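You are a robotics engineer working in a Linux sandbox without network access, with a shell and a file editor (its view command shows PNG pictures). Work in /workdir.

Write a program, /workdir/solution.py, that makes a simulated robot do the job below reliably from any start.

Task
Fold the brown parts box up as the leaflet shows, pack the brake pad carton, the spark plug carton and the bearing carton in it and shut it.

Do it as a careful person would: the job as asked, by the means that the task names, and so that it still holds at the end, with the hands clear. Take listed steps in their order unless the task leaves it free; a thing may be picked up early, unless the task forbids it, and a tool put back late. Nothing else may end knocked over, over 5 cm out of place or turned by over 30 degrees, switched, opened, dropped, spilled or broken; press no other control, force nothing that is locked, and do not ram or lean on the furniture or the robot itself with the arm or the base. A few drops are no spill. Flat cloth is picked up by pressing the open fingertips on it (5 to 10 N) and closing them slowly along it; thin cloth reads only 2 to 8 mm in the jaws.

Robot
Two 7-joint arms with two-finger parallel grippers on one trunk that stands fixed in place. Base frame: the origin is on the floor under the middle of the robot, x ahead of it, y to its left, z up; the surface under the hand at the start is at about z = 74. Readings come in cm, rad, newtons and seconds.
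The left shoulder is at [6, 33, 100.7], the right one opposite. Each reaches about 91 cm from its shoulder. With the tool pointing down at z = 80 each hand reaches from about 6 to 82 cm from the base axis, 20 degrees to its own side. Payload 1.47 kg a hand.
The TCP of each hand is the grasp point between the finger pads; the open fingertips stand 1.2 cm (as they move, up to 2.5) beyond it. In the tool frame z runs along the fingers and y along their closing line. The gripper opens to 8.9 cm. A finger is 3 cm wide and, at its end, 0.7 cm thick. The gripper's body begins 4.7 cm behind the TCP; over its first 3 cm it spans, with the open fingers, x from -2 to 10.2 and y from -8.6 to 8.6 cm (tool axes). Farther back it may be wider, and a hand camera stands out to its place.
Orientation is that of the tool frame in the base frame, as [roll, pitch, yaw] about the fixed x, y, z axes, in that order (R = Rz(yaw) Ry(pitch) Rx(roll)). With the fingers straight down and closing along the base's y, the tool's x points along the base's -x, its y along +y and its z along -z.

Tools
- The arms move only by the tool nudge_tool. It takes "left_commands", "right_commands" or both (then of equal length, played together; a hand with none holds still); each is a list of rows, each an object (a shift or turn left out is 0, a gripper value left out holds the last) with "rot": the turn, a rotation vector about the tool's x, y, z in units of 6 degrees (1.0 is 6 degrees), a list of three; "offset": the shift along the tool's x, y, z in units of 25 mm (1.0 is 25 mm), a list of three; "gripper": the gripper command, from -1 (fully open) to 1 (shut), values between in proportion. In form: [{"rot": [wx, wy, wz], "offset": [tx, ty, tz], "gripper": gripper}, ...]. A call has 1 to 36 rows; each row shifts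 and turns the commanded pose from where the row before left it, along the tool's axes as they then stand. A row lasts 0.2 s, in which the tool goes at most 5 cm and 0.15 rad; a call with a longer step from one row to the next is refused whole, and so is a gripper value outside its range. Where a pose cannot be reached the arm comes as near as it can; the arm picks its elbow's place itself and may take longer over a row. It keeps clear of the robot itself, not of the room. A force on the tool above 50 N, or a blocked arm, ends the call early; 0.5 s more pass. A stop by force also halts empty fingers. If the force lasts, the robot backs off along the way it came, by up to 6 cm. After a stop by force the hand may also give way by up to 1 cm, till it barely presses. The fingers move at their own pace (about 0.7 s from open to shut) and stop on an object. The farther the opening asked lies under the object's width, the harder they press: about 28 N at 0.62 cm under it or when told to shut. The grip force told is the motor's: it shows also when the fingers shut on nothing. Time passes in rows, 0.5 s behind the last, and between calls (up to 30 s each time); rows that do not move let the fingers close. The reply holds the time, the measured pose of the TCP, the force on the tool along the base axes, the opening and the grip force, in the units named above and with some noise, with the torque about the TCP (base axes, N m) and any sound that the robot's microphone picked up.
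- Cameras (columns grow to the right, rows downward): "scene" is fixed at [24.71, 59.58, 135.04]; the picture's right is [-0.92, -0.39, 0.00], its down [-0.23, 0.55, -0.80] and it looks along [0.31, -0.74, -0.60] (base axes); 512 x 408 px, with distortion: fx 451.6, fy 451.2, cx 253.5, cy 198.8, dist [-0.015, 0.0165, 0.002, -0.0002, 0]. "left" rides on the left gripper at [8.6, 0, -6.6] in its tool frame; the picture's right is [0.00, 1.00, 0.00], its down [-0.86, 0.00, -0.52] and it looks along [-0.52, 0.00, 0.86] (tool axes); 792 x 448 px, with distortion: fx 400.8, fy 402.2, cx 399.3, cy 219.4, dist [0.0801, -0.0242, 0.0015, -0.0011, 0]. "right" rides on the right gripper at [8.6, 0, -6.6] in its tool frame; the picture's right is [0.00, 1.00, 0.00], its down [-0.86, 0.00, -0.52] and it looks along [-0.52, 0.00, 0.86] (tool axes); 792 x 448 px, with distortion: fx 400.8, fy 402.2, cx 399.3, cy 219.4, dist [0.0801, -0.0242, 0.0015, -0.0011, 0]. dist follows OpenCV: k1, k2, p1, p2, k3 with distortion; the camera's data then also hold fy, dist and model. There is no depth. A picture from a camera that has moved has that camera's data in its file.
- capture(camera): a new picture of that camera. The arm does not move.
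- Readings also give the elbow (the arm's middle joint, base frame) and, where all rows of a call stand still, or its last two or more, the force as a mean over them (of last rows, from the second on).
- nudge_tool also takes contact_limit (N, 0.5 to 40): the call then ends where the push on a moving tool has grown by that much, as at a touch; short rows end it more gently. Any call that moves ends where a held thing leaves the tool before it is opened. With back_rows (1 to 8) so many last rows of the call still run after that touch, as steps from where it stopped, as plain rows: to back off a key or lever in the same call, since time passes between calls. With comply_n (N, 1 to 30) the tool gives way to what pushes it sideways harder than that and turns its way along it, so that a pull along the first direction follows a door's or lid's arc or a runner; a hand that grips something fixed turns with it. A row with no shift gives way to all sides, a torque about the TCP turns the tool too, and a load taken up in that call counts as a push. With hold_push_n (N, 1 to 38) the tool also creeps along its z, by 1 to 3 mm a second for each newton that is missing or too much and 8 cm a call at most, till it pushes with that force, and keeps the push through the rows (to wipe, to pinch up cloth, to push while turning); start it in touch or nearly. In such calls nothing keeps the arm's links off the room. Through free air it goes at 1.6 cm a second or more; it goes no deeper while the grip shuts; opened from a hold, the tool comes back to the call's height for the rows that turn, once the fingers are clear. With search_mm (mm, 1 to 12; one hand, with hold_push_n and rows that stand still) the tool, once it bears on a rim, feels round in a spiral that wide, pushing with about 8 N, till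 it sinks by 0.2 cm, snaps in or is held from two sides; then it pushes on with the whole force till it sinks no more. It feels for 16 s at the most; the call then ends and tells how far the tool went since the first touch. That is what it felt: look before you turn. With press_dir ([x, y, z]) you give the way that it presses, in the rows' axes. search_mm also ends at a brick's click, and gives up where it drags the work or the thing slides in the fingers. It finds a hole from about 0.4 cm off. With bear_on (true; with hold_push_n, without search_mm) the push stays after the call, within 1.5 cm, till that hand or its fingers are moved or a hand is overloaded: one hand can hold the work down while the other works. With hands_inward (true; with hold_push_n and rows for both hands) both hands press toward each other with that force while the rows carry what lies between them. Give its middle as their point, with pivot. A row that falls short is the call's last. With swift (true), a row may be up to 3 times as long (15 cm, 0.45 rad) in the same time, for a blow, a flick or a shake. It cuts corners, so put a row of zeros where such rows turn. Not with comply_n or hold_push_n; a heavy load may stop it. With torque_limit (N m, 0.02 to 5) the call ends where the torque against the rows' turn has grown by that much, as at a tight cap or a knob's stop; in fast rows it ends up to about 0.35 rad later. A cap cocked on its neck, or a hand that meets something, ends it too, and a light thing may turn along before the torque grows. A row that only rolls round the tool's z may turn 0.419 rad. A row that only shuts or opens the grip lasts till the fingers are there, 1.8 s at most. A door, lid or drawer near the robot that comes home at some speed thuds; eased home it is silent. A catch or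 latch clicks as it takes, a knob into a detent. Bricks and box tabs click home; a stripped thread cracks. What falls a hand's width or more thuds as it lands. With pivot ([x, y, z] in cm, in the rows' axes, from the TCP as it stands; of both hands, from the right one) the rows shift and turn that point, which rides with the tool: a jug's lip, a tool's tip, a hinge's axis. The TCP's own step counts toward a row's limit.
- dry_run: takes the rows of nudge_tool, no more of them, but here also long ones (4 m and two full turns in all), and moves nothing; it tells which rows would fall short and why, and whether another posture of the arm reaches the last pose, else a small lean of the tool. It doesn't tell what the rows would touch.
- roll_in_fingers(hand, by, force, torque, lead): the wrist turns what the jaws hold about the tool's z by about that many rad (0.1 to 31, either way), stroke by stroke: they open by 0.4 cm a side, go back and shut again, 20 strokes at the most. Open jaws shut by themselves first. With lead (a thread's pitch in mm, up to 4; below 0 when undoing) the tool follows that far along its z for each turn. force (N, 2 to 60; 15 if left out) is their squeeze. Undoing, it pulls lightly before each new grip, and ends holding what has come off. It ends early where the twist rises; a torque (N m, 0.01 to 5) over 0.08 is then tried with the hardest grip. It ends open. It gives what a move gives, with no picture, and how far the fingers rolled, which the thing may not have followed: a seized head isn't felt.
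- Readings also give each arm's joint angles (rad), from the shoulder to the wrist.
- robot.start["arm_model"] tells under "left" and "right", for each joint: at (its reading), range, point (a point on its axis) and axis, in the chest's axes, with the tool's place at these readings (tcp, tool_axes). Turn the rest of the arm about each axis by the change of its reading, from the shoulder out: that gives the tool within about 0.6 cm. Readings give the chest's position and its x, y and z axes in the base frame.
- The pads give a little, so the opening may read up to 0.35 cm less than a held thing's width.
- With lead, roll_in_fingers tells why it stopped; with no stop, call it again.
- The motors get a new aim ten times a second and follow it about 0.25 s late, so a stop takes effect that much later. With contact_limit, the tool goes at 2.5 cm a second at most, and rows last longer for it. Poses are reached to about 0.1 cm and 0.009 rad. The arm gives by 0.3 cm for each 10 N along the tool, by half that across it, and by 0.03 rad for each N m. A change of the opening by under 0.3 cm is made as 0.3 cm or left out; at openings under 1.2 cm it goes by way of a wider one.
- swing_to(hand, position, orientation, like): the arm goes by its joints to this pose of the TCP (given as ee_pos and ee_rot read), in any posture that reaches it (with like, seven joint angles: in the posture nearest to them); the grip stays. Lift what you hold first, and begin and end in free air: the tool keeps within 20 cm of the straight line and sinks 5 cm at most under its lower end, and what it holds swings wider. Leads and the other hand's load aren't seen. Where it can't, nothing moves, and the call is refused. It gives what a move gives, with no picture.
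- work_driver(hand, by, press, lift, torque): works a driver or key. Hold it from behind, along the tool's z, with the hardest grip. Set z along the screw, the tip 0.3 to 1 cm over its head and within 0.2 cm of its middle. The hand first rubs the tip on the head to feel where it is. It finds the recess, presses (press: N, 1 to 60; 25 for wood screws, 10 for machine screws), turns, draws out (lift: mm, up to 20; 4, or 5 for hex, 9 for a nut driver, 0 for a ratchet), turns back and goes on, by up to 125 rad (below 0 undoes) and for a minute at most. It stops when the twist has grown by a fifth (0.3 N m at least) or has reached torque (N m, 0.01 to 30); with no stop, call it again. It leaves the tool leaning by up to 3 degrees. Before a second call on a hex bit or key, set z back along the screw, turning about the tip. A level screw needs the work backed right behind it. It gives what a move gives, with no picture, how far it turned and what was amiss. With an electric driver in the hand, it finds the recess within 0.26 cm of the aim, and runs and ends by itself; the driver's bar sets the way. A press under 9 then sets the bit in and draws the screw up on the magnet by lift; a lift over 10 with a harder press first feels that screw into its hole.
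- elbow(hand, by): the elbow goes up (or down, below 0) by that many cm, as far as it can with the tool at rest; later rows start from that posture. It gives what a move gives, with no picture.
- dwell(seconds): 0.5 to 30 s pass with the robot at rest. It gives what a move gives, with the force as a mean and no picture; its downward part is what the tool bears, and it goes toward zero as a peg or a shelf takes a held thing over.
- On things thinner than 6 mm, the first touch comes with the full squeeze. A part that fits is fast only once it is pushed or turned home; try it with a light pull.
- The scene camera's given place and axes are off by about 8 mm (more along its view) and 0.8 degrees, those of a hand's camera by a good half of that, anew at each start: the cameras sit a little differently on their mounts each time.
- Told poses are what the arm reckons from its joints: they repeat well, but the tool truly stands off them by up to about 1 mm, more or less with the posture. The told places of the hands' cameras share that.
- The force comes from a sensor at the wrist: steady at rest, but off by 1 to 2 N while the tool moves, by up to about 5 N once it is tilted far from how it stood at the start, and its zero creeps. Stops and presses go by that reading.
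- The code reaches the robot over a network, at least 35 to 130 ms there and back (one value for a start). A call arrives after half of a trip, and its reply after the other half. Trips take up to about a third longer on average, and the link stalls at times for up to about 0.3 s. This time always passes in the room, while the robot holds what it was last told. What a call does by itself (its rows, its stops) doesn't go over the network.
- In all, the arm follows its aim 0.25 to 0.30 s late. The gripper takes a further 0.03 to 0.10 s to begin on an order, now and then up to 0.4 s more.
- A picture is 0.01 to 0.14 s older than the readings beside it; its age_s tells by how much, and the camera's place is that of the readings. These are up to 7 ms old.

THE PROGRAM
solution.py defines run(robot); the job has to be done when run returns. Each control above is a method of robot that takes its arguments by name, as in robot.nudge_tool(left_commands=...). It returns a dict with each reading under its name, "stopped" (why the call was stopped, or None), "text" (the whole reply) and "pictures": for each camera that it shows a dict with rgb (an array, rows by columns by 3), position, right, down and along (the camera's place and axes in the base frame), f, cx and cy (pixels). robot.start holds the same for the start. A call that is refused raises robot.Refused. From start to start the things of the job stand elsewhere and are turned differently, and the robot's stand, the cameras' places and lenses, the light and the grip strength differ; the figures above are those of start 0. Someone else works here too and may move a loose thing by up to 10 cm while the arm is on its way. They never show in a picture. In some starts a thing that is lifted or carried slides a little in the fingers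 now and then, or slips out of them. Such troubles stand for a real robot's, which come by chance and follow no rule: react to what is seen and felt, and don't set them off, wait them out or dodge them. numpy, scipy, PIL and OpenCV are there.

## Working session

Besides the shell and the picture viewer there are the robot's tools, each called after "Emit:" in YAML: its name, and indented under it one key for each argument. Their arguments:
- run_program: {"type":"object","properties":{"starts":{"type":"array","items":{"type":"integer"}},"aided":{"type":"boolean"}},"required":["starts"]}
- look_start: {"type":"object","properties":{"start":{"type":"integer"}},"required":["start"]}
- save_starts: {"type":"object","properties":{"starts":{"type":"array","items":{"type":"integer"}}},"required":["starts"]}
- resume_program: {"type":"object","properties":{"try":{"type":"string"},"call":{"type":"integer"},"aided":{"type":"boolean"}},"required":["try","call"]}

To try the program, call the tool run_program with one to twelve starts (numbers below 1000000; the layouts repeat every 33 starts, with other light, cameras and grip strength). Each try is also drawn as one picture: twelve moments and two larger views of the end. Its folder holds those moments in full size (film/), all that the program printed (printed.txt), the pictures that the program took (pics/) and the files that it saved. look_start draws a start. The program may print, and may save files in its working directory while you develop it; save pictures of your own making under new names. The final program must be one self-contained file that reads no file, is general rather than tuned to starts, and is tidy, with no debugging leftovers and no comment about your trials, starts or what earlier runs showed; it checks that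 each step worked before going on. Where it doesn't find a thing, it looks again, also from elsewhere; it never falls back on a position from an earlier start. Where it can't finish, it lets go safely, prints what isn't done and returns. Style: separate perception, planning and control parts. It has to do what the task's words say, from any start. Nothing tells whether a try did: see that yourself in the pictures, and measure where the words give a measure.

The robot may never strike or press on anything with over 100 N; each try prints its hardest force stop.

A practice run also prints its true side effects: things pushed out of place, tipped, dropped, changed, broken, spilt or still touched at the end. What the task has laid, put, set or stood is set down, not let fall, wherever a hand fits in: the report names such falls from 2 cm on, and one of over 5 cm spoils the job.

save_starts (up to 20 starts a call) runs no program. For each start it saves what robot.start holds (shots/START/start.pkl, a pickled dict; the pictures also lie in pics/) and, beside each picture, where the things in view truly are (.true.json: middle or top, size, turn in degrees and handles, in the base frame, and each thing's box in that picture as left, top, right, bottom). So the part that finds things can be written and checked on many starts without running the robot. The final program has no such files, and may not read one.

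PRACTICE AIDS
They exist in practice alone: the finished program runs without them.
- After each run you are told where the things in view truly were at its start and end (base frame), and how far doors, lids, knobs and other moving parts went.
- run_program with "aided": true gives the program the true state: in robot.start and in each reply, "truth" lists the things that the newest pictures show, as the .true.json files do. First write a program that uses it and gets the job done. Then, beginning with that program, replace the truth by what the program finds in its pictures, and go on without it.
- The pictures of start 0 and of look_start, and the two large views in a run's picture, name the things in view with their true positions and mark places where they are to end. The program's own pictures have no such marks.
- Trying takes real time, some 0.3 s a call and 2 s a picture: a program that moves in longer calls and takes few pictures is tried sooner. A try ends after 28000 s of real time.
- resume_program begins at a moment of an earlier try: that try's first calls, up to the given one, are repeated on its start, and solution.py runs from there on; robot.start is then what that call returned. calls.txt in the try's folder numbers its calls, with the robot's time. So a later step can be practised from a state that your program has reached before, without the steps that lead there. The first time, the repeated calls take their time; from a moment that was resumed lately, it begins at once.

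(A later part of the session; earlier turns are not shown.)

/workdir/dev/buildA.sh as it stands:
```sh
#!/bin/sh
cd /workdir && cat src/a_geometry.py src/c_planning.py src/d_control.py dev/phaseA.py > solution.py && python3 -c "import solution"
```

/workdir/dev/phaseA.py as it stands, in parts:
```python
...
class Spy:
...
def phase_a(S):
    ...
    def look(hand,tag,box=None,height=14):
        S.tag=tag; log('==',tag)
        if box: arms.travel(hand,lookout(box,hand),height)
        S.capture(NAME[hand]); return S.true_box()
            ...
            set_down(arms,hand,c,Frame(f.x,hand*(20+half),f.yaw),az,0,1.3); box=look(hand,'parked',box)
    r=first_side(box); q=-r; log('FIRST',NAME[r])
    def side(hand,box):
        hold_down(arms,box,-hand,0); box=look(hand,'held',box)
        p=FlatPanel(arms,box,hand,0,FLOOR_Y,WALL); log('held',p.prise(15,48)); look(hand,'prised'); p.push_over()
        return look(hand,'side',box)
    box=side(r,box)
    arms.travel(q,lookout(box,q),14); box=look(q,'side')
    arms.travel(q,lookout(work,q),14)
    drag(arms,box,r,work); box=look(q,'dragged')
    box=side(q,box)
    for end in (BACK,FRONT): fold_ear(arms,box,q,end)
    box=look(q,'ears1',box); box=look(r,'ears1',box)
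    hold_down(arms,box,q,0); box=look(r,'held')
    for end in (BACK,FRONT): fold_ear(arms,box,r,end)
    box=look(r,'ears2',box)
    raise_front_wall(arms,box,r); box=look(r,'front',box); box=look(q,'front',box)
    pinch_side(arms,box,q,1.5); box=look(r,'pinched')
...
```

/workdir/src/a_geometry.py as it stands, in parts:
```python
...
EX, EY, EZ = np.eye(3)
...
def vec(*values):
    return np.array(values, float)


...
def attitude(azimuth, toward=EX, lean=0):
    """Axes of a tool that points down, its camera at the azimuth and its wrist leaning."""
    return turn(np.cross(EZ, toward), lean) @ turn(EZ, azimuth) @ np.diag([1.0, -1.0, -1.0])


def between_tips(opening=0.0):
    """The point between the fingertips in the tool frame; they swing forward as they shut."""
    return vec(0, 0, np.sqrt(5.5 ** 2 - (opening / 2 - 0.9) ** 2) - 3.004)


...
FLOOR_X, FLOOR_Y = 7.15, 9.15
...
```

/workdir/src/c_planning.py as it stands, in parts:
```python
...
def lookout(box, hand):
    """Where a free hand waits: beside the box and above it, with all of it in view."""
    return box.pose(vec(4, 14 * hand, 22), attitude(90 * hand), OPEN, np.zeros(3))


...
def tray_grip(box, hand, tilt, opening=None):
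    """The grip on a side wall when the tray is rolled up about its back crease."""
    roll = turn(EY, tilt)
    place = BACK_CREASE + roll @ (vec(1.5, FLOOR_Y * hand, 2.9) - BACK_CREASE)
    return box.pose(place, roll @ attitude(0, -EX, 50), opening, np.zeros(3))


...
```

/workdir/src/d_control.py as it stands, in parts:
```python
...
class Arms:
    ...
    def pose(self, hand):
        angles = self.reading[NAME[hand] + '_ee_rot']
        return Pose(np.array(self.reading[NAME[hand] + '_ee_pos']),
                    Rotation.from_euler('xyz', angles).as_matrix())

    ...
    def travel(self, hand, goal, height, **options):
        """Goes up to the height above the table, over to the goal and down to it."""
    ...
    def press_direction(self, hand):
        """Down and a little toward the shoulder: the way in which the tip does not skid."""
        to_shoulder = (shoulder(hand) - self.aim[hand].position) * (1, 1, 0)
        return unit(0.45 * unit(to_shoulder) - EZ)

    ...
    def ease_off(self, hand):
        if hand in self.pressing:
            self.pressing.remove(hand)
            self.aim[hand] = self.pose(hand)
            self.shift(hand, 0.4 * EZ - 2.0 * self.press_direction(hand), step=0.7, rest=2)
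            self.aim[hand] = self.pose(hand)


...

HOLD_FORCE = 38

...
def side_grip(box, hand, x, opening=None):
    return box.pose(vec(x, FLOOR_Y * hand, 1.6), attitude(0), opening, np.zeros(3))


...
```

Emit:
run_program:
  starts: [12,9,1]
  aided: true

```text
start 12: the program ran to its end; ended at 82 s after 37 calls; force stops 0; side effects: kitbox is still touched; kitbox right side is still touched; picture: runs/032_start12/film.png
truly, at the start (base frame, cm): brown parts box middle [48.0, -3.3, 74.1], turned -92.0 degrees; brake pad carton middle [39.2, -27.3, 75.3], turned -164.0 degrees; brown parts box inside top [48.2, -3.3, 74.3], turned -92.0 degrees; spark plug carton middle [40.3, 28.3, 75.2], turned -103.0 degrees; bearing carton middle [48.7, 30.6, 75.0], turned -104.0 degrees; brown parts box right side middle [47.6, -14.6, 74.1], turned to 0.0 degrees (shut 90.0, open 0.0); brown parts box left side middle [48.5, 8.0, 74.1], turned to 0.0 degrees (shut 90.0, open 0.0); brown parts box left front ear middle [39.0, 8.4, 74.1], turned to -0.0 degrees (shut 90.0, open 0.0); brown parts box right front ear middle [38.0, -14.2, 74.1], turned to -0.0 degrees (shut 90.0, open 0.0); brown parts box front wall middle [38.7, -2.9, 74.1], turned to -0.0 degrees (shut 90.0, open 0.0); brown parts box wall top middle [36.2, -2.8, 74.1], turned to -0.0 degrees (shut 90.0, open 0.0); brown parts box right back ear middle [56.8, -15.0, 74.1], turned to 0.0 degrees (shut 90.0, open 0.0); brown parts box left back ear middle [57.8, 7.6, 74.1], turned to 0.0 degrees (shut 90.0, open 0.0); brown parts box inner wall middle [33.8, -2.7, 74.1], turned to 0.0 degrees (shut 90.0, open 0.0); brown parts box back wall middle [57.3, -3.7, 74.1], turned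 to -0.0 degrees (shut 90.0, open 0.0); brown parts box right lid wing middle [66.0, -14.4, 74.1], turned to 0.0 degrees (shut 90.0, open 0.0)
truly, at the end (base frame, cm): brown parts box middle [48.1, -3.9, 74.1], turned -92.0 degrees; brake pad carton middle [39.2, -27.3, 75.3], turned -164.0 degrees; brown parts box inside top [48.2, -3.9, 74.3], turned -92.0 degrees; spark plug carton middle [40.3, 28.3, 75.2], turned -103.0 degrees; bearing carton middle [48.7, 30.6, 75.0], turned -104.0 degrees; brown parts box right side middle [47.8, -12.6, 76.3], turned to 101.2 degrees (shut 90.0, open 0.0); brown parts box right back ear middle [56.7, -14.0, 76.5], turned to -27.8 degrees (shut 90.0, open 0.0); brown parts box right front ear middle [38.5, -13.6, 76.5], turned to -27.3 degrees (shut 90.0, open 0.0); brown parts box back wall middle [57.4, -4.2, 74.1], turned to 0.2 degrees (shut 90.0, open 0.0); brown parts box front wall middle [38.8, -3.6, 74.2], turned to 0.1 degrees (shut 90.0, open 0.0); brown parts box wall top middle [36.3, -3.5, 74.2], turned to 0.0 degrees (shut 90.0, open 0.0); brown parts box inner wall middle [33.8, -3.5, 74.2], turned to 0.0 degrees (shut 90.0, open 0.0); brown parts box right lid wing middle [66.1, -14.8, 74.2], turned to 0.0 degrees (shut 90.0, open 0.0); brown parts box left side middle [48.4, 7.4, 74.2], turned to 0.2 degrees (shut 90.0, open 0.0); brown parts box lid middle [66.2, -4.5, 74.2], turned to -0.1 degrees (shut 90.0, open 0.0); brown parts box left back ear middle [57.7, 7.1, 74.2], turned to 0.2 degrees (shut 90.0, open 0.0)
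truly, parts that move: brown parts box right side turns from 90 (shut) to 0 (open) degrees: 0 at the start, 0 to 152.7 on the way, 101.2 at the end; brown parts box left side turns from 90 (shut) to 0 (open) degrees: 0 at the start, 0 to 0.2 on the way, 0.2 at the end; brown parts box left front ear turns from 90 (shut) to 0 (open) degrees: -0 at the start, -0 to -0 on the way, 0 at the end; brown parts box right front ear turns from 90 (shut) to 0 (open) degrees: -0 at the start, -48.7 to -0 on the way, -27.3 at the end; brown parts box front wall turns from 90 (shut) to 0 (open) degrees: -0 at the start, -0 to 0.2 on the way, 0.1 at the end; brown parts box wall top turns from 90 (shut) to 0 (open) degrees: -0 at the start, -0 to -0 on the way, 0 at the end; brown parts box right back ear turns from 90 (shut) to 0 (open) degrees: 0 at the start, -48.6 to 0.1 on the way, -27.8 at the end; brown parts box left back ear turns from 90 (shut) to 0 (open) degrees: 0 at the start, 0 to 0.2 on the way, 0.2 at the end
SETBACK side the side wall is not between the fingers

start 9: the program ran to its end; ended at 119 s after 52 calls; force stops 0; side effects: kitbox is still touched; kitbox left side is still touched; picture: runs/032_start9/film.png
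truly, at the start (base frame, cm): brown parts box middle [58.1, -5.7, 74.1], turned -62.0 degrees; brake pad carton middle [59.0, -37.0, 75.3], turned -38.0 degrees; brown parts box inside top [58.3, -5.6, 74.3], turned -62.0 degrees; spark plug carton middle [60.3, 18.0, 75.2], turned -84.0 degrees; bearing carton middle [68.0, 19.2, 75.0], turned -93.0 degrees; brown parts box inner wall middle [45.5, -12.3, 74.1], turned to -0.0 degrees (shut 90.0, open 0.0); brown parts box left side middle [52.9, 4.4, 74.1], turned to 0.0 degrees (shut 90.0, open 0.0); brown parts box left front ear middle [44.5, -0.1, 74.1], turned to -0.0 degrees (shut 90.0, open 0.0); brown parts box wall top middle [47.7, -11.1, 74.1], turned to -0.0 degrees (shut 90.0, open 0.0); brown parts box right front ear middle [54.9, -20.1, 74.1], turned to -0.0 degrees (shut 90.0, open 0.0); brown parts box front wall middle [49.9, -10.0, 74.1], turned to -0.0 degrees (shut 90.0, open 0.0); brown parts box left back ear middle [61.1, 8.6, 74.1], turned to 0.0 degrees (shut 90.0, open 0.0); brown parts box right side middle [63.4, -15.7, 74.1], turned to 0.0 degrees (shut 90.0, open 0.0); brown parts box left lid wing middle [69.7, 12.0, 74.1], turned to 0.0 degrees (shut 90.0, open 0.0); brown parts box back wall middle [66.4, -1.4, 74.1], turned to -0.0 degrees (shut 90.0, open 0.0)
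truly, at the end (base frame, cm): brown parts box middle [57.8, -5.4, 74.1], turned -63.0 degrees; brake pad carton middle [59.0, -37.0, 75.3], turned -38.0 degrees; brown parts box inside top [58.0, -5.4, 74.3], turned -63.0 degrees; spark plug carton middle [60.3, 24.5, 75.2], turned -84.0 degrees; bearing carton middle [67.9, 22.5, 75.0], turned -93.0 degrees; brown parts box left side middle [54.0, 2.1, 76.2], turned to 108.5 degrees (shut 90.0, open 0.0); brown parts box left front ear middle [45.2, -0.8, 76.6], turned to -31.9 degrees (shut 90.0, open 0.0); brown parts box left back ear middle [61.3, 7.2, 76.6], turned to -31.9 degrees (shut 90.0, open 0.0); brown parts box front wall middle [49.5, -9.7, 74.2], turned to 0.0 degrees (shut 90.0, open 0.0); brown parts box back wall middle [66.1, -1.2, 74.1], turned to 0.1 degrees (shut 90.0, open 0.0); brown parts box wall top middle [47.3, -10.8, 74.2], turned to -0.0 degrees (shut 90.0, open 0.0); brown parts box inner wall middle [45.1, -11.9, 74.2], turned to -0.0 degrees (shut 90.0, open 0.0); brown parts box left lid wing middle [69.5, 12.1, 74.2], turned to 0.0 degrees (shut 90.0, open 0.0); brown parts box right side middle [63.0, -15.5, 74.2], turned to 0.1 degrees (shut 90.0, open 0.0); brown parts box lid middle [74.0, 2.8, 74.2], turned to -0.1 degrees (shut 90.0, open 0.0); brown parts box right front ear middle [54.5, -19.8, 74.2], turned to 0.0 degrees (shut 90.0, open 0.0)
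truly, parts that move: brown parts box inner wall turns from 90 (shut) to 0 (open) degrees: -0 at the start, -0 to -0 on the way, -0 at the end; brown parts box left side turns from 90 (shut) to 0 (open) degrees: 0 at the start, 0 to 156.8 on the way, 108.5 at the end; brown parts box left front ear turns from 90 (shut) to 0 (open) degrees: -0 at the start, -62.8 to -0 on the way, -31.9 at the end; brown parts box wall top turns from 90 (shut) to 0 (open) degrees: -0 at the start, -0 to -0 on the way, -0 at the end; brown parts box right front ear turns from 90 (shut) to 0 (open) degrees: -0 at the start, -0 to -0 on the way, 0 at the end; brown parts box front wall turns from 90 (shut) to 0 (open) degrees: -0 at the start, -0 to -0 on the way, 0 at the end; brown parts box left back ear turns from 90 (shut) to 0 (open) degrees: 0 at the start, -62.8 to 0.1 on the way, -31.9 at the end; brown parts box right side turns from 90 (shut) to 0 (open) degrees: 0 at the start, 0 to 0.1 on the way, 0.1 at the end
SETBACK side the side wall is not between the fingers

start 1: the program ran to its end; ended at 95 s after 44 calls; force stops 0; side effects: none; picture: runs/032_start1/film.png
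truly, at the start (base frame, cm): brown parts box middle [48.6, 14.8, 74.1], turned -102.0 degrees; brake pad carton middle [49.0, -22.0, 75.3], turned -78.0 degrees; brown parts box inside top [48.8, 14.8, 74.3], turned -102.0 degrees; spark plug carton middle [43.0, 37.4, 75.2], turned 152.0 degrees; bearing carton middle [53.6, 34.8, 75.0], turned -93.0 degrees; brown parts box right side middle [46.2, 3.8, 74.1], turned to 0.0 degrees (shut 90.0, open 0.0); brown parts box right back ear middle [55.2, 1.8, 74.1], turned to 0.0 degrees (shut 90.0, open 0.0); brown parts box right front ear middle [36.9, 5.8, 74.1], turned to -0.0 degrees (shut 90.0, open 0.0); brown parts box left front ear middle [41.8, 27.9, 74.1], turned to -0.0 degrees (shut 90.0, open 0.0); brown parts box right lid wing middle [64.4, 0.8, 74.1], turned to 0.0 degrees (shut 90.0, open 0.0); brown parts box left side middle [51.1, 25.9, 74.1], turned to 0.0 degrees (shut 90.0, open 0.0); brown parts box back wall middle [57.7, 12.8, 74.1], turned to -0.0 degrees (shut 90.0, open 0.0); brown parts box front wall middle [39.5, 16.8, 74.1], turned to -0.0 degrees (shut 90.0, open 0.0); brown parts box wall top middle [37.1, 17.3, 74.1], turned to -0.0 degrees (shut 90.0, open 0.0); brown parts box left back ear middle [60.1, 23.8, 74.1], turned to 0.0 degrees (shut 90.0, open 0.0); brown parts box inner wall middle [34.7, 17.9, 74.1], turned to 0.0 degrees (shut 90.0, open 0.0)
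truly, at the end (base frame, cm): brown parts box middle [48.6, 14.9, 74.1], turned -102.0 degrees; brake pad carton middle [49.1, -24.7, 75.3], turned -78.0 degrees; brown parts box inside top [48.8, 14.8, 74.3], turned -102.0 degrees; spark plug carton middle [43.0, 37.4, 75.2], turned 152.0 degrees; brown parts box right side middle [46.6, 5.6, 76.3], turned to 80.8 degrees (shut 90.0, open 0.0); brown parts box right back ear middle [55.0, 2.5, 76.1], turned to -32.2 degrees (shut 90.0, open 0.0); brown parts box right front ear middle [37.4, 6.1, 76.0], turned to -32.1 degrees (shut 90.0, open 0.0); brown parts box back wall middle [57.7, 12.9, 74.1], turned to -0.0 degrees (shut 90.0, open 0.0); brown parts box front wall middle [39.5, 16.9, 74.2], turned to 0.0 degrees (shut 90.0, open 0.0); brown parts box wall top middle [37.1, 17.4, 74.2], turned to -0.0 degrees (shut 90.0, open 0.0); brown parts box right lid wing middle [64.4, 0.9, 74.2], turned to -0.0 degrees (shut 90.0, open 0.0); brown parts box inner wall middle [34.7, 17.9, 74.2], turned to -0.0 degrees (shut 90.0, open 0.0); brown parts box lid middle [66.3, 11.0, 74.2], turned to 0.0 degrees (shut 90.0, open 0.0); brown parts box left side middle [51.0, 25.9, 74.2], turned to 0.1 degrees (shut 90.0, open 0.0); brown parts box left back ear middle [60.0, 23.9, 74.2], turned to 0.1 degrees (shut 90.0, open 0.0); brown parts box left front ear middle [41.7, 27.9, 74.2], turned to 0.0 degrees (shut 90.0, open 0.0)
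truly, parts that move: brown parts box right side turns from 90 (shut) to 0 (open) degrees: 0 at the start, 0 to 157.6 on the way, 80.8 at the end; brown parts box right back ear turns from 90 (shut) to 0 (open) degrees: 0 at the start, -65.2 to 0.1 on the way, -32.2 at the end; brown parts box right front ear turns from 90 (shut) to 0 (open) degrees: -0 at the start, -65.2 to -0 on the way, -32.1 at the end; brown parts box left front ear turns from 90 (shut) to 0 (open) degrees: -0 at the start, -0 to -0 on the way, 0 at the end; brown parts box right lid wing turns from 90 (shut) to 0 (open) degrees: 0 at the start, 0 to 0 on the way, -0 at the end; brown parts box left side turns from 90 (shut) to 0 (open) degrees: 0 at the start, 0 to 0.1 on the way, 0.1 at the end; brown parts box back wall turns from 90 (shut) to 0 (open) degrees: -0 at the start, -0 to 0.2 on the way, -0 at the end; brown parts box front wall turns from 90 (shut) to 0 (open) degrees: -0 at the start, -0 to -0 on the way, 0 at the end
SETBACK side the right hand fell short of its goal
```

```bash
cd /workdir && cut -c1-250 runs/032_start12/log.txt; tail -7 runs/032_start9/log.txt | cut -c1-250;  tail -7 runs/032_start1/log.txt | cut -c1-350; grep -n "def drag" -A22 dev/lib1.py
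```

```text
  1 3.8 r travel:280<phase_a:689 [ 50.01 -20.05  27.95] F [0.1 0.  0.1] op 8.88 
  2 7.9 l travel:280<phase_a:689 [50.09 19.97 28.02] F [-0.2  0.4  0.1] op 8.88 
== survey1
LOOK 3 left [48.0, -3.3, 74.1] -92.0 0 {}
BOX [48.02 -3.33] -2.5
== survey1
LOOK 4 right [48.0, -3.3, 74.1] -92.0 0 {}
BOX [48.02 -3.33] -2.5
  5 12.3 l travel:280<phase_a:692 [-4.1  23.19 29.99] F [-0.1  0.2 -0.1] op 8.88 
== survey2
LOOK 6 left [48.0, -3.3, 74.1] -92.0 0 {}
BOX [48.02 -3.33] -2.5
  7 16.5 r travel:280<phase_a:692 [ -2.32 -16.77  30.06] F [-0.5  0.1 -0.8] op 8.88 
== survey2
LOOK 8 right [48.0, -3.3, 74.1] -92.0 0 {}
BOX [48.02 -3.33] -2.5
== flat
  9 20.6 l travel:280<look:681<phase_a:693 [ 4.02 14.02 21.95] F [-0.1  0.2  0.1] op 8.88 
LOOK 10 left [48.0, -3.3, 74.1] -92.0 0 {}
BOX [48.02 -3.33] -2.5
== flat
  11 24.8 r travel:280<look:681<phase_a:693 [  4.07 -14.    21.94] F [-0.1 -0.2  0. ] op 8.88 
LOOK 12 right [48.0, -3.3, 74.1] -92.0 0 {}
BOX [48.02 -3.33] -2.5
FIRST right
  13 29.3 l travel:280<hold_down:319<side:703 [-0.08  4.05  3.16] F [0.2 0.2 0.3] op 0.0 
  14 32.2 l press:301<hold_down:320<side:703 [-0.32  4.25  2.54] F [-3.3 -1.5 43.5] op 0.0 
== held
  15 34.2 r travel:280<look:681<side:703 [  3.91 -14.    22.02] F [-0.3 -0.  -0.1] op 8.88 
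LOOK 16 right [48.0, -3.3, 74.1] -92.0 0 {}
BOX [48.02 -3.33] -2.5
  17 38.5 r travel:280<prise:368<side:704 [-0.04 -9.77  2.05] F [-0.1 -0.   0.2] op 8.88 
  18 40.3 r prise:376<side:704<phase_a:706 [ 0.02 -9.78  1.53] F [-0.3 -0.2 -0.3] op 8.88 
  19 41.6 r prise:376<side:704<phase_a:706 [ 0.06 -9.82  1.48] F [0.3 0.1 1.2] op 8.88 
  20 42.8 r prise:376<side:704<phase_a:706 [ 0.04 -9.85  1.43] F [0.  0.  3.3] op 8.88 
  21 45.3 r prise:382<side:704<phase_a:706 [ 0.1  -8.96  1.4 ] F [ -1.1 -10.2   6.1] op 8.92 
  22 46.8 r prise:382<side:704<phase_a:706 [ 0.12 -8.94  1.38] F [ -1.7 -15.    6.5] op 8.92 
  23 50.1 r prise:388<side:704<phase_a:706 [ 0.12 -7.5   4.52] F [ -2.1 -12.7   7.5] op 8.92 
  24 52.0 r prise:393<side:704<phase_a:706 [  0.05 -10.36   2.94] F [-0.3 -0.1  0.3] op 8.88 
held True
== prised
LOOK 25 right [48.1, -3.3, 74.1] -92.0 0 {Rside: 20.8}
BOX [48.05 -3.28] -2.2
  26 60.1 r push_over:404<side:704<phase_a:706 [ 0.03 -4.76  4.23] F [-5.  -8.4 16.2] op 4.24 
  27 62.6 r push_over:405<side:704<phase_a:706 [-0.03 -8.01  6.72] F [0.1 0.2 0.4] op 7.88 
== side
  28 67.5 r travel:280<look:681<side:705 [  3.98 -14.13  22.06] F [-0.3 -0.3 -0.1] op 8.88 
LOOK 29 right [48.1, -3.2, 74.1] -92.0 0 {Rside: 79.9, Rfront ear: -27.8, Rback ear: -27.8}
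BOX [48.09 -3.23] -2.5
  30 69.5 l shift:287<ease_off:308<travel:278 [-0.33  4.19  2.62] F [ 1.6 -1.7  9.1] op 0.0 
  31 74.1 l travel:280<phase_a:707 [ 3.98 14.02 21.34] F [-0.1 -0.   0.5] op 8.88 
== side
LOOK 32 left [48.0, -3.2, 74.2] -92.0 0 {Rside: 79.9, Rback ear: -27.8, Rfront ear: -27.8}
BOX [47.99 -3.16] -2.5
  33 76.0 l travel:280<phase_a:708 [-5.25 16.97 21.99] F [0.2 0.1 0.3] op 8.88 
  34 80.0 r travel:280<pinch_side:334<drag:339 [ 0.03 -8.7   2.29] F [-4.8  2.  18.6] op 5.24 
  35 81.3 r grip:290<pinch_side:335<drag:339 [ 0.24 -9.33  2.75] F [ -7.2 -11.7  33.4] op 1.16 
SETBACK the side wall is not between the fingers
LOOK 36 left [48.1, -3.9, 74.1] -92.0 0 {Rside: 102.8, Rback ear: -27.8, Rfront ear: -27.3}
LOOK 37 right [48.1, -3.9, 74.1] -92.0 0 {Rside: 101.7, Rback ear: -27.8, Rfront ear: -27.3}
BOX [57.98 -5.8 ] 27.4
  48 112.0 r travel:280<phase_a:708 [-5.87 -6.19 21.93] F [-0.4 -0.   0. ] op 8.88 
  49 116.1 l travel:280<pinch_side:334<drag:339 [-0.12  8.6   2.34] F [-1.7 -1.3 13.7] op 5.15 
  50 118.3 l grip:290<pinch_side:335<drag:339 [-0.02  8.84  2.78] F [-3.4  9.3 24.2] op 1.56 
SETBACK the side wall is not between the fingers
LOOK 51 left [57.8, -5.4, 74.1] -63.0 0 {Lside: 108.6, Lfront ear: -31.9, Lback ear: -31.9}
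LOOK 52 right [57.8, -5.4, 74.1] -63.0 0 {Lside: 108.5, Lfront ear: -31.9, Lback ear: -31.9}
LOOK 40 left [48.6, 14.9, 74.1] -102.0 0 {Rside: 80.8, Rback ear: -32.2, Rfront ear: -32.1}
BOX [48.6  14.86] -12.0
  41 91.3 l travel:280<phase_a:708 [-4.75 -1.96 22.03] F [0.  0.3 0. ] op 8.88 
  42 94.8 r travel:280<pinch_side:334<drag:339 [  0.64 -10.09  12.21] F [ 0.   0.  -0.1] op 5.0 ['right hand out of reach, approached as far as the arm can: row 11 (row 11: the arm would meet the other arm; short by 1.1 cm and 0.14 rad)']
SETBACK the right hand fell short of its goal
LOOK 43 left [48.6, 14.9, 74.1] -102.0 0 {Rside: 80.8, Rback ear: -32.2, Rfront ear: -32.1}
LOOK 44 right [48.6, 14.9, 74.1] -102.0 0 {Rside: 80.8, Rback ear: -32.2, Rfront ear: -32.1}
142:def drag(A,box,s,goal):
143-    h=HAND[s]
144-    A.travel({h:box.pose((0,9.15*s,1.6),upright(0),op=5)})
145-    A.grip(h,0,rest=1); A.show('pinch',h,box)
146-    n=int(max(np.linalg.norm(goal.o-box.o)/1.5,abs(goal.yaw-box.yaw)/3))+1
147-    A.move({h:[Frame(box.o+(goal.o-box.o)*f,box.yaw+(goal.yaw-box.yaw)*f).pose((0,9.15*s,1.6),upright(0)) for f in np.arange(1,n+1)/n]},rest=2)
148-    A.grip(h,5)
149-def fold_ear(A,box,s,e,angle=150):
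150-    h=HAND[s]; hinge=vec(6.83*e,9.3*s,2.3); R=upright(0)
151-    def at(a):
152-        d=vec(e*cosd(a),-s*sind(a),0); n=vec(-e*sind(a),-s*cosd(a),0)
153-        return box.pose(hinge+3.8*d-n*(0.14+1.45*abs(n[0])+1.3*abs(n[1])),R,op=0)
154-    A.travel({h:box.pose((e*10.2,s*14,2.3),R,op=0)},height=83.5)
155-    A.move({h:[at(a) for a in np.arange(-30,angle+1,15)]},step=1.2,rest=2); A.look(h,only=['ear','side'])
156-    A.move({h:[at(a) for a in np.linspace(angle,62,6)]},step=1.5); A.look(h,only=['ear','side'])
157-FR=['wall','front ear','side']
158-def front_up(A,box,h,Y):
159-    az=90*SIGN[h]
160-    def at(x,z,l=35,w=4.6):
161-        R=attitude(az,-EX,l); return box.pose((x,Y,z),R,pad(R,-EX,w),w)
162-    arc=lambda a,r=7.6: at(-7.15-r*cosd(a),0.14+r*sind(a))
163-    A.travel({h:at(-18,1.5)}); A.move({h:[at(-17.6,-1.6),at(-15.2,-1.6)]+[arc(a) for a in np.arange(0,91,10)]},step=1,rest=2); A.look(h,only=FR)
164-    A.move({h:[arc(a) for a in (70,55,40)]+[at(-16.5,8)]},step=1.5); A.look(h,only=FR)
```

```bash
cd /workdir && sed -n 1,60p dev/lib1.py | cut -c1-220
```

```text
import numpy as np, cv2, json
from scipy.spatial.transform import Rotation as Rot
np.set_printoptions(precision=2,suppress=True,linewidth=200)
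HANDS=('left','right'); HAND={1:'left',-1:'right'}; SIGN={'left':1,'right':-1}
EX,EY,EZ=np.eye(3)
OPEN=8.89
def vec(*a): return np.array(a,float)
def unit(v): return np.asarray(v,float)/np.linalg.norm(v)
def turn(axis,deg): return Rot.from_rotvec(unit(axis)*np.radians(deg)).as_matrix()
def cosd(a): return np.cos(np.radians(a))
def sind(a): return np.sin(np.radians(a))
def tip_length(op): return np.sqrt(5.5**2-(op/2-0.9)**2)-3.004
def upright(az): return turn(EZ,az)@np.diag([1.,-1,-1])
def attitude(az,toward=None,lean=0):
    R=upright(az)
    return turn(np.cross(EZ,toward),lean)@R if lean else R
def split(h,R):
    up=-R[:,2]; ax=np.cross(EZ,up); n=np.linalg.norm(ax)
    tilt=ax/n*np.arctan2(n,up[2]) if n>1e-9 else np.zeros(3)
    x=Rot.from_rotvec(-tilt).apply(R[:,0]); mid=-35*SIGN[h]
    return (np.degrees(np.arctan2(x[1],x[0]))-mid+180)%360-180+mid,tilt
def pad(R,outward,op=OPEN): return vec(0,np.sign(R[:,1]@outward)*op/2,tip_length(op))
TIP=vec(0,0,2.42)
class Frame:
    def __init__(s,o,yaw): s.o=np.array(o,float); s.yaw=yaw; s.R=turn(EZ,yaw)
    def world(s,p): return s.o+np.asarray(p,float)@s.R.T
    def local(s,p): return (np.asarray(p,float)-s.o)@s.R
    def pose(s,p,R,pt=TIP,op=None):
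        Rw=s.R@R; return s.world(p)-Rw@pt,Rw,op
class Arms:
    def __init__(s,robot):
        s.r=robot; s.last=robot.start; s.aim={h:s.pose(h) for h in HANDS}; s.truth={}; s.note(robot.start)
    def note(s,r):
        for t in r.get('truth') or []: s.truth[t['name'].replace('brown parts box','').strip()]=t
    def pose(s,h): return np.array(s.last[h+'_ee_pos']),Rot.from_euler('xyz',s.last[h+'_ee_rot']).as_matrix()
    def point(s,h,pt=TIP):
        p,R=s.pose(h); return p+R@pt
    def force(s,h): return np.array(s.last[h+'_ft_force'])
    def sync(s,h): s.aim[h]=s.pose(h)
    def rows(s,h,poses,step,rstep):
        out=[]; p0,R0=s.aim[h]
        for p,R,op in poses:
            rv=Rot.from_matrix(R0.T@R).as_rotvec()
            n=max(1,int(np.ceil(max(np.linalg.norm(p-p0)/step,np.linalg.norm(rv)/rstep)-1e-6)))
            for k in range(n):
                Rk=R0@Rot.from_rotvec(rv*k/n).as_matrix()
                row={'offset':list(Rk.T@(p-p0)/n/2.5),'rot':list(np.degrees(rv)/n/6)}
                if op is not None: row['gripper']=float(np.clip(1-2*op/OPEN,-1,1))
                out.append(row)
            p0,R0=p,R
        s.aim[h]=(p0,R0); return out
    def move(s,paths,step=4.0,rstep=0.14,rest=0,**kw):
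        rows={h:s.rows(h,v if isinstance(v,list) else [v],step,rstep) for h,v in paths.items()}
        N=max(map(len,rows.values()))+rest
        for h in rows: rows[h]+=[{'offset':[0,0,0]}]*(N-len(rows[h]))
        for i in range(0,N,36):
            s.last=s.r.nudge_tool(**{h+'_commands':rows[h][i:i+36] for h in rows},**kw)
            extra=[l for l in s.last['text'].split('\n') if not l.startswith(('t:','left_','right_','chest','left joints','right joints','stops so far'))]
            if extra or s.last['stopped']: print('   >>',s.last['t'],extra or s.last['stopped'])
            if s.last['stopped']: break
```

```bash
cd /workdir && sed -n 165,269p dev/lib1.py | cut -c1-260
```

```text
def pinch_side(A,box,s,X=1.5):
    h=HAND[s]
    A.travel({h:box.pose((X,9.5*s,1.6),upright(0),op=5)})
    A.move({h:box.pose((X,9.15*s,1.6),upright(0),op=0)},rest=4); A.show('pinch',h,box)
def roll_top(A,box,s,w=6.0):
    h=HAND[s]; P=vec(1.43,s*w/2,tip_length(w))
    def at(x,z,yb,pitch,lean=28):
        R=turn(EY,-pitch)@turn(EZ,-10*s)@attitude(0,s*EY,lean)
        dy=(R@vec(0,-s*w,0))[1]
        return box.pose((x,s*yb-dy,z),R,P,w)
    def top(th,yb,r=2.6): return at(-7.1+r*sind(th)-0.14*cosd(th),4.44+r*cosd(th)+0.14*sind(th),yb,np.interp(th,[0,90],[18,0]))
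    def down(th,yb,r=2.2): return at(-6.43+r*cosd(th)+0.14*sind(th),4.44-r*sind(th)+0.14*cosd(th),yb,-0.5*th)
    A.travel({h:at(-17,2.8,11,0,5)},height=85)
    A.move({h:[at(-15.8,3.2,11,0,5),at(-13.5,5,11,3,12),at(-10.3,6.6,11,10,22),top(0,11),top(20,11)]},step=0.8,rest=2); A.show('up',h,box,P); A.look(h,only=FR)
    A.move({h:[top(25,9.3)]},step=0.5,rest=2); A.show('side in',h,box,P); A.look(h,only=FR)
    A.move({h:[top(a,9.3) for a in range(35,91,11)]},step=0.5,rest=2); A.show('flat',h,box,P); A.look(h,only=FR)
    A.move({h:[down(a,9.35) for a in (10,20,30)]},step=0.5,rest=2); A.show('down',h,box,P); A.look(h,only=FR)
def prise(A,box,h,hinge,u,L,az,push=15,top=55):
    R=attitude(az,u,3); P=pad(R,u)
    at=lambda r,z: box.pose(hinge+u*r+EZ*z,R,P,OPEN)
    out=box.R@u
    A.travel({h:at(L+0.7,0.6)}); f0=A.force(h)
    z=0.05
    for k in range(8):
        A.move({h:at(L+0.7,z)},step=0.12,rest=2)
        f=(A.force(h)-f0)[2]
        if f>1.0: break
        z-=0.12
    z+=f/28-0.08
    r=L-0.8*push/14
    for k in range(4):
        A.move({h:at(r,z)},step=0.25,rest=2)
        f=(A.force(h)-f0)@out
        if f>push-1.2: break
        r-=(push-f)/14
    A.show('edge',h,box,P)
    re=(box.local(A.point(h,P))-hinge)@u; over=re-r
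    A.move({h:[at(re-L+L*cosd(a)-over*np.interp(a,[30,60],[1,0.8]),z+0.96*L*sind(a)) for a in np.linspace(0,top,int(np.radians(top)*L/0.3)+1)[1:]]},rest=2)
    A.show('top',h,box,P); A.look(h,only=['wing','flap','side'])
    A.move({h:[at(re*cosd(a)+0.3,z+re*sind(a)-0.2) for a in np.linspace(top-8,20,3)]+[at(L+1.2,1.5)]},step=1); A.look(h,only=['wing','flap','side'])
def curl(A,box,h,hinge,u,L,az,a0,end=185,pre=0.55,only=['wing','flap']):
    def at(r,z,l=3,w=OPEN):
        R=attitude(az,u,l); return box.pose(hinge+u*r+EZ*z,R,pad(R,u,w),w)
    drop=0.9
    edge=lambda a,pre: at(L*cosd(a)+0.14*sind(a)-pre,0.14+L*sind(a)-drop)
    arc=lambda a: at((L-drop)*cosd(a),0.14+(L-drop)*sind(a),np.interp(a,[90,150],[3,8]),np.interp(a,[90,130],[OPEN,5]))
    A.move({h:[edge(a0,-1.2)]+[edge(a,pre) for a in np.arange(a0,85,6)]+[arc(90)]},step=0.4,rest=2); A.show('up',h,box,pad(upright(az),u)); A.look(h,only=only)
    A.move({h:[arc(a) for a in np.linspace(100,end,int((end-100)/10)+2)]},step=0.6,rest=5); A.show('flat',h,box,pad(upright(az),u,5)); A.look(h,only=only)
    A.move({h:[arc(a) for a in np.linspace(end-10,45,7)]+[at(L+0.5,L+1)]},step=1); A.look(h,only=only)
def tray_pose(box,s,a,op=None,lean=40):
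    H=vec(7.15,0,0.14); Q=turn(EY,a)
    return box.pose(H+Q@(vec(-1.5,9.15*s,2.0)-H),Q@turn(EY,-lean)@upright(0),op=op)
def roll_tray(A,box,s):
    h=HAND[s]
    A.travel({h:tray_pose(box,s,0,3.5)},height=85); A.grip(h,0,rest=1); A.show('tray',h,box)
    A.move({h:[tray_pose(box,s,a) for a in np.arange(6,91,6)]},rest=5); A.show('rolled',h,box); A.look(h,HAND[-s],only=LD)
    A.move({h:[tray_pose(box,s,a) for a in np.arange(84,47,-6)]},rest=2); A.grip(h,3.5)
    p,R=A.aim[h]; A.move({h:(p+box.R@turn(EY,48)@vec(0,0,4.5),R,None)},step=1.5); A.look(h,only=LD)
LD=['lid','back wall','back ear']
def hold_front(A,box,s):
    h=HAND[s]; R=attitude(-90*s,s*EY,45)
    A.travel({h:box.pose((-6.82,4*s,2.9),R,op=4)},height=85); A.grip(h,0,rest=1); A.show('front',h,box)
def lid_at(box,s,x,z,w=OPEN,Y=3):
    R=attitude(90*s,EX,0); return box.pose((x,Y*s,z),R,pad(R,EX,w),w)
def clamp_ear(A,box,s,e,a0=-30,shut=0,w=5.0):
    h=HAND[s]; hinge=vec(6.83*e,9.2*s,2.2); R=upright(0); P=pad(R,-s*EY,w)
    def at(a):
        d=vec(e*cosd(a),-s*sind(a),0); n=vec(-e*sind(a),-s*cosd(a),0)
        return box.pose(hinge+3.6*d-n*(0.14+1.45*abs(n[0])+1.3*max(0,-s*n[1])),R,P,w)
    A.travel({h:at(a0)},height=83.5)
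    A.move({h:[at(a) for a in np.arange(a0+15,136,15)]},step=1.2,rest=2); A.look(h,only=['ear','side'])
    A.move({h:[box.pose((2.6*e,(9.3-x/2)*s,2.2),R,vec(0,0,tip_length(x)),x) for x in (3.2,2.4,1.6)]+[box.pose((2.6*e,8.85*s,2.2),R,op=shut)]},step=0.4,rest=5); A.show('clamp',h,box); A.look(h,only=['ear','side'])
    A.move({h:[box.pose((2.6*e,8.5*s,2.2),R,op=2.5),box.pose((2.6*e,8.5*s,6),R)]},step=0.8,rest=2); A.look(h,only=['ear','side'])
def lid_up(A,box,s,L0=0):
    h=HAND[s]; at=lambda x,z,w=OPEN: lid_at(box,s,x,z,w)
    def flap(B,a,w=None,lag=0):
        R=turn(EY,-a+lag); return box.pose(vec(7.15,3*s,0.14)+turn(EY,-B)@vec(4.35,0,0)+turn(EY,-a)@vec(13.25,0,0)+R@vec(0,0,1.2),R@upright(90*s),op=w)
    A.travel({h:flap(0,L0,4)},height=86); A.grip(h,0,rest=1); A.show('flap',h,box)
    A.move({h:[flap(45*f,L0+(45-L0)*f) for f in np.linspace(0,1,12)[1:]]},rest=2); A.show('flap',h,box); A.look(h,only=LD)
    A.move({h:[flap(45+45*f,45+40*f,lag=15*f) for f in np.linspace(0,1,12)[1:]]},rest=5); A.show('flap',h,box); A.look(h,only=LD)
    A.move({h:[flap(90-40*f,85-35*f,lag=15-15*f) for f in np.linspace(0,1,8)[1:]]},rest=2); A.grip(h,4); 
    p,R=A.aim[h]; A.move({h:(p-4*R[:,2],R,None)},step=1.5); A.look(h,only=LD)
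def lid_catch(A,box,s):
    h=HAND[s]; at=lambda x,z,w=OPEN: lid_at(box,s,x,z,w)
    def E(a,pre=0):
        r=17.5-pre; return at(7.15+r*cosd(a),0.14+r*sind(a)-2.5)
    A.travel({h:E(42,-1.5)},height=96)
    for a0,a1 in ((42,70),(70,95)):
        A.move({h:[E(a,0.3) for a in np.arange(a0,a1,2.5)+2.5]},step=1,rest=2); A.show('lid',h,box,pad(upright(90*s),EX)); A.look(h,only=LD)
def lid_down(A,box,s,a0,a1,r=10.8):
    h=HAND[s]
    A.move({h:[lid_at(box,s,7.15-r*cosd(a)+0.14*sind(a),4.49+r*sind(a)+0.14*cosd(a),6) for a in np.linspace(a0,a1,int(abs(a0-a1)/4)+2)]},step=1,rest=2,contact_limit=15)
    A.show('down',h,box,pad(upright(90*s),EX,6)); A.look(h,only=LD)
def near_az(h,yaw,period=180,want=0):
    return (yaw-want+period/2)%period-period/2+want
def pack(A,box,h,c,yaw,width,height,X,Y,az_in,period=180):
    az=near_az(h,yaw,period,az_in+box.yaw); z=height-1.3
    w=min(width+2.5,OPEN)
    P=vec(0,0,tip_length(width))
    A.travel({h:WORLD.pose((c[0],c[1],74+z),upright(az),P,w)},height=86); f0=A.force(h)
    A.grip(h,max(width-0.7,0),rest=2)
    A.travel({h:box.pose((X,Y,5.5+z),upright(az_in),P)},height=82); print('load',A.force(h)-f0,A.last[h+'_opening'],A.last[h+'_grasp_force'])
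    A.move({h:box.pose((X,Y,z+0.3),upright(az_in),P)},step=0.8,rest=2); A.show('set',h,box,P)
    A.grip(h,width+0.6,rest=2)
    A.move({h:box.pose((X,Y,8),upright(az_in),P)},step=1.5)
```

```bash
cd /workdir && python3 - <<'E'
p='src/d_control.py'; s=open(p).read()
s=s.replace("return box.pose(vec(x, FLOOR_Y * hand, 1.6), attitude(0), opening, np.zeros(3))","return box.pose(vec(x, FLOOR_Y * hand, 1.6), attitude(0), opening, between_tips())")
s=s.replace("0.4 * EZ - 2.0 * self.press_direction(hand)","0.4 * EZ - 3.2 * self.press_direction(hand)")
s=s.replace("HOLD_FORCE = 38","HOLD_FORCE = 36")
open(p,'w').write(s)
p='src/c_planning.py'; s=open(p).read()
s=s.replace("vec(1.5, FLOOR_Y * hand, 2.9)","vec(1.5, FLOOR_Y * hand, 3.25)")
open(p,'w').write(s)
p='dev/phaseA.py'; s=open(p).read()
s=s.replace("    arms.travel(q,lookout(work,q),14)\n","    if q*work.y>q*box.y: arms.travel(q,lookout(work,q),14)\n")
s=s.replace("""box=look(q,'dragged')""","""box=look(q,'dragged',work)""")
open(p,'w').write(s)
E
dev/buildA.sh
```

```text
(no output)
```

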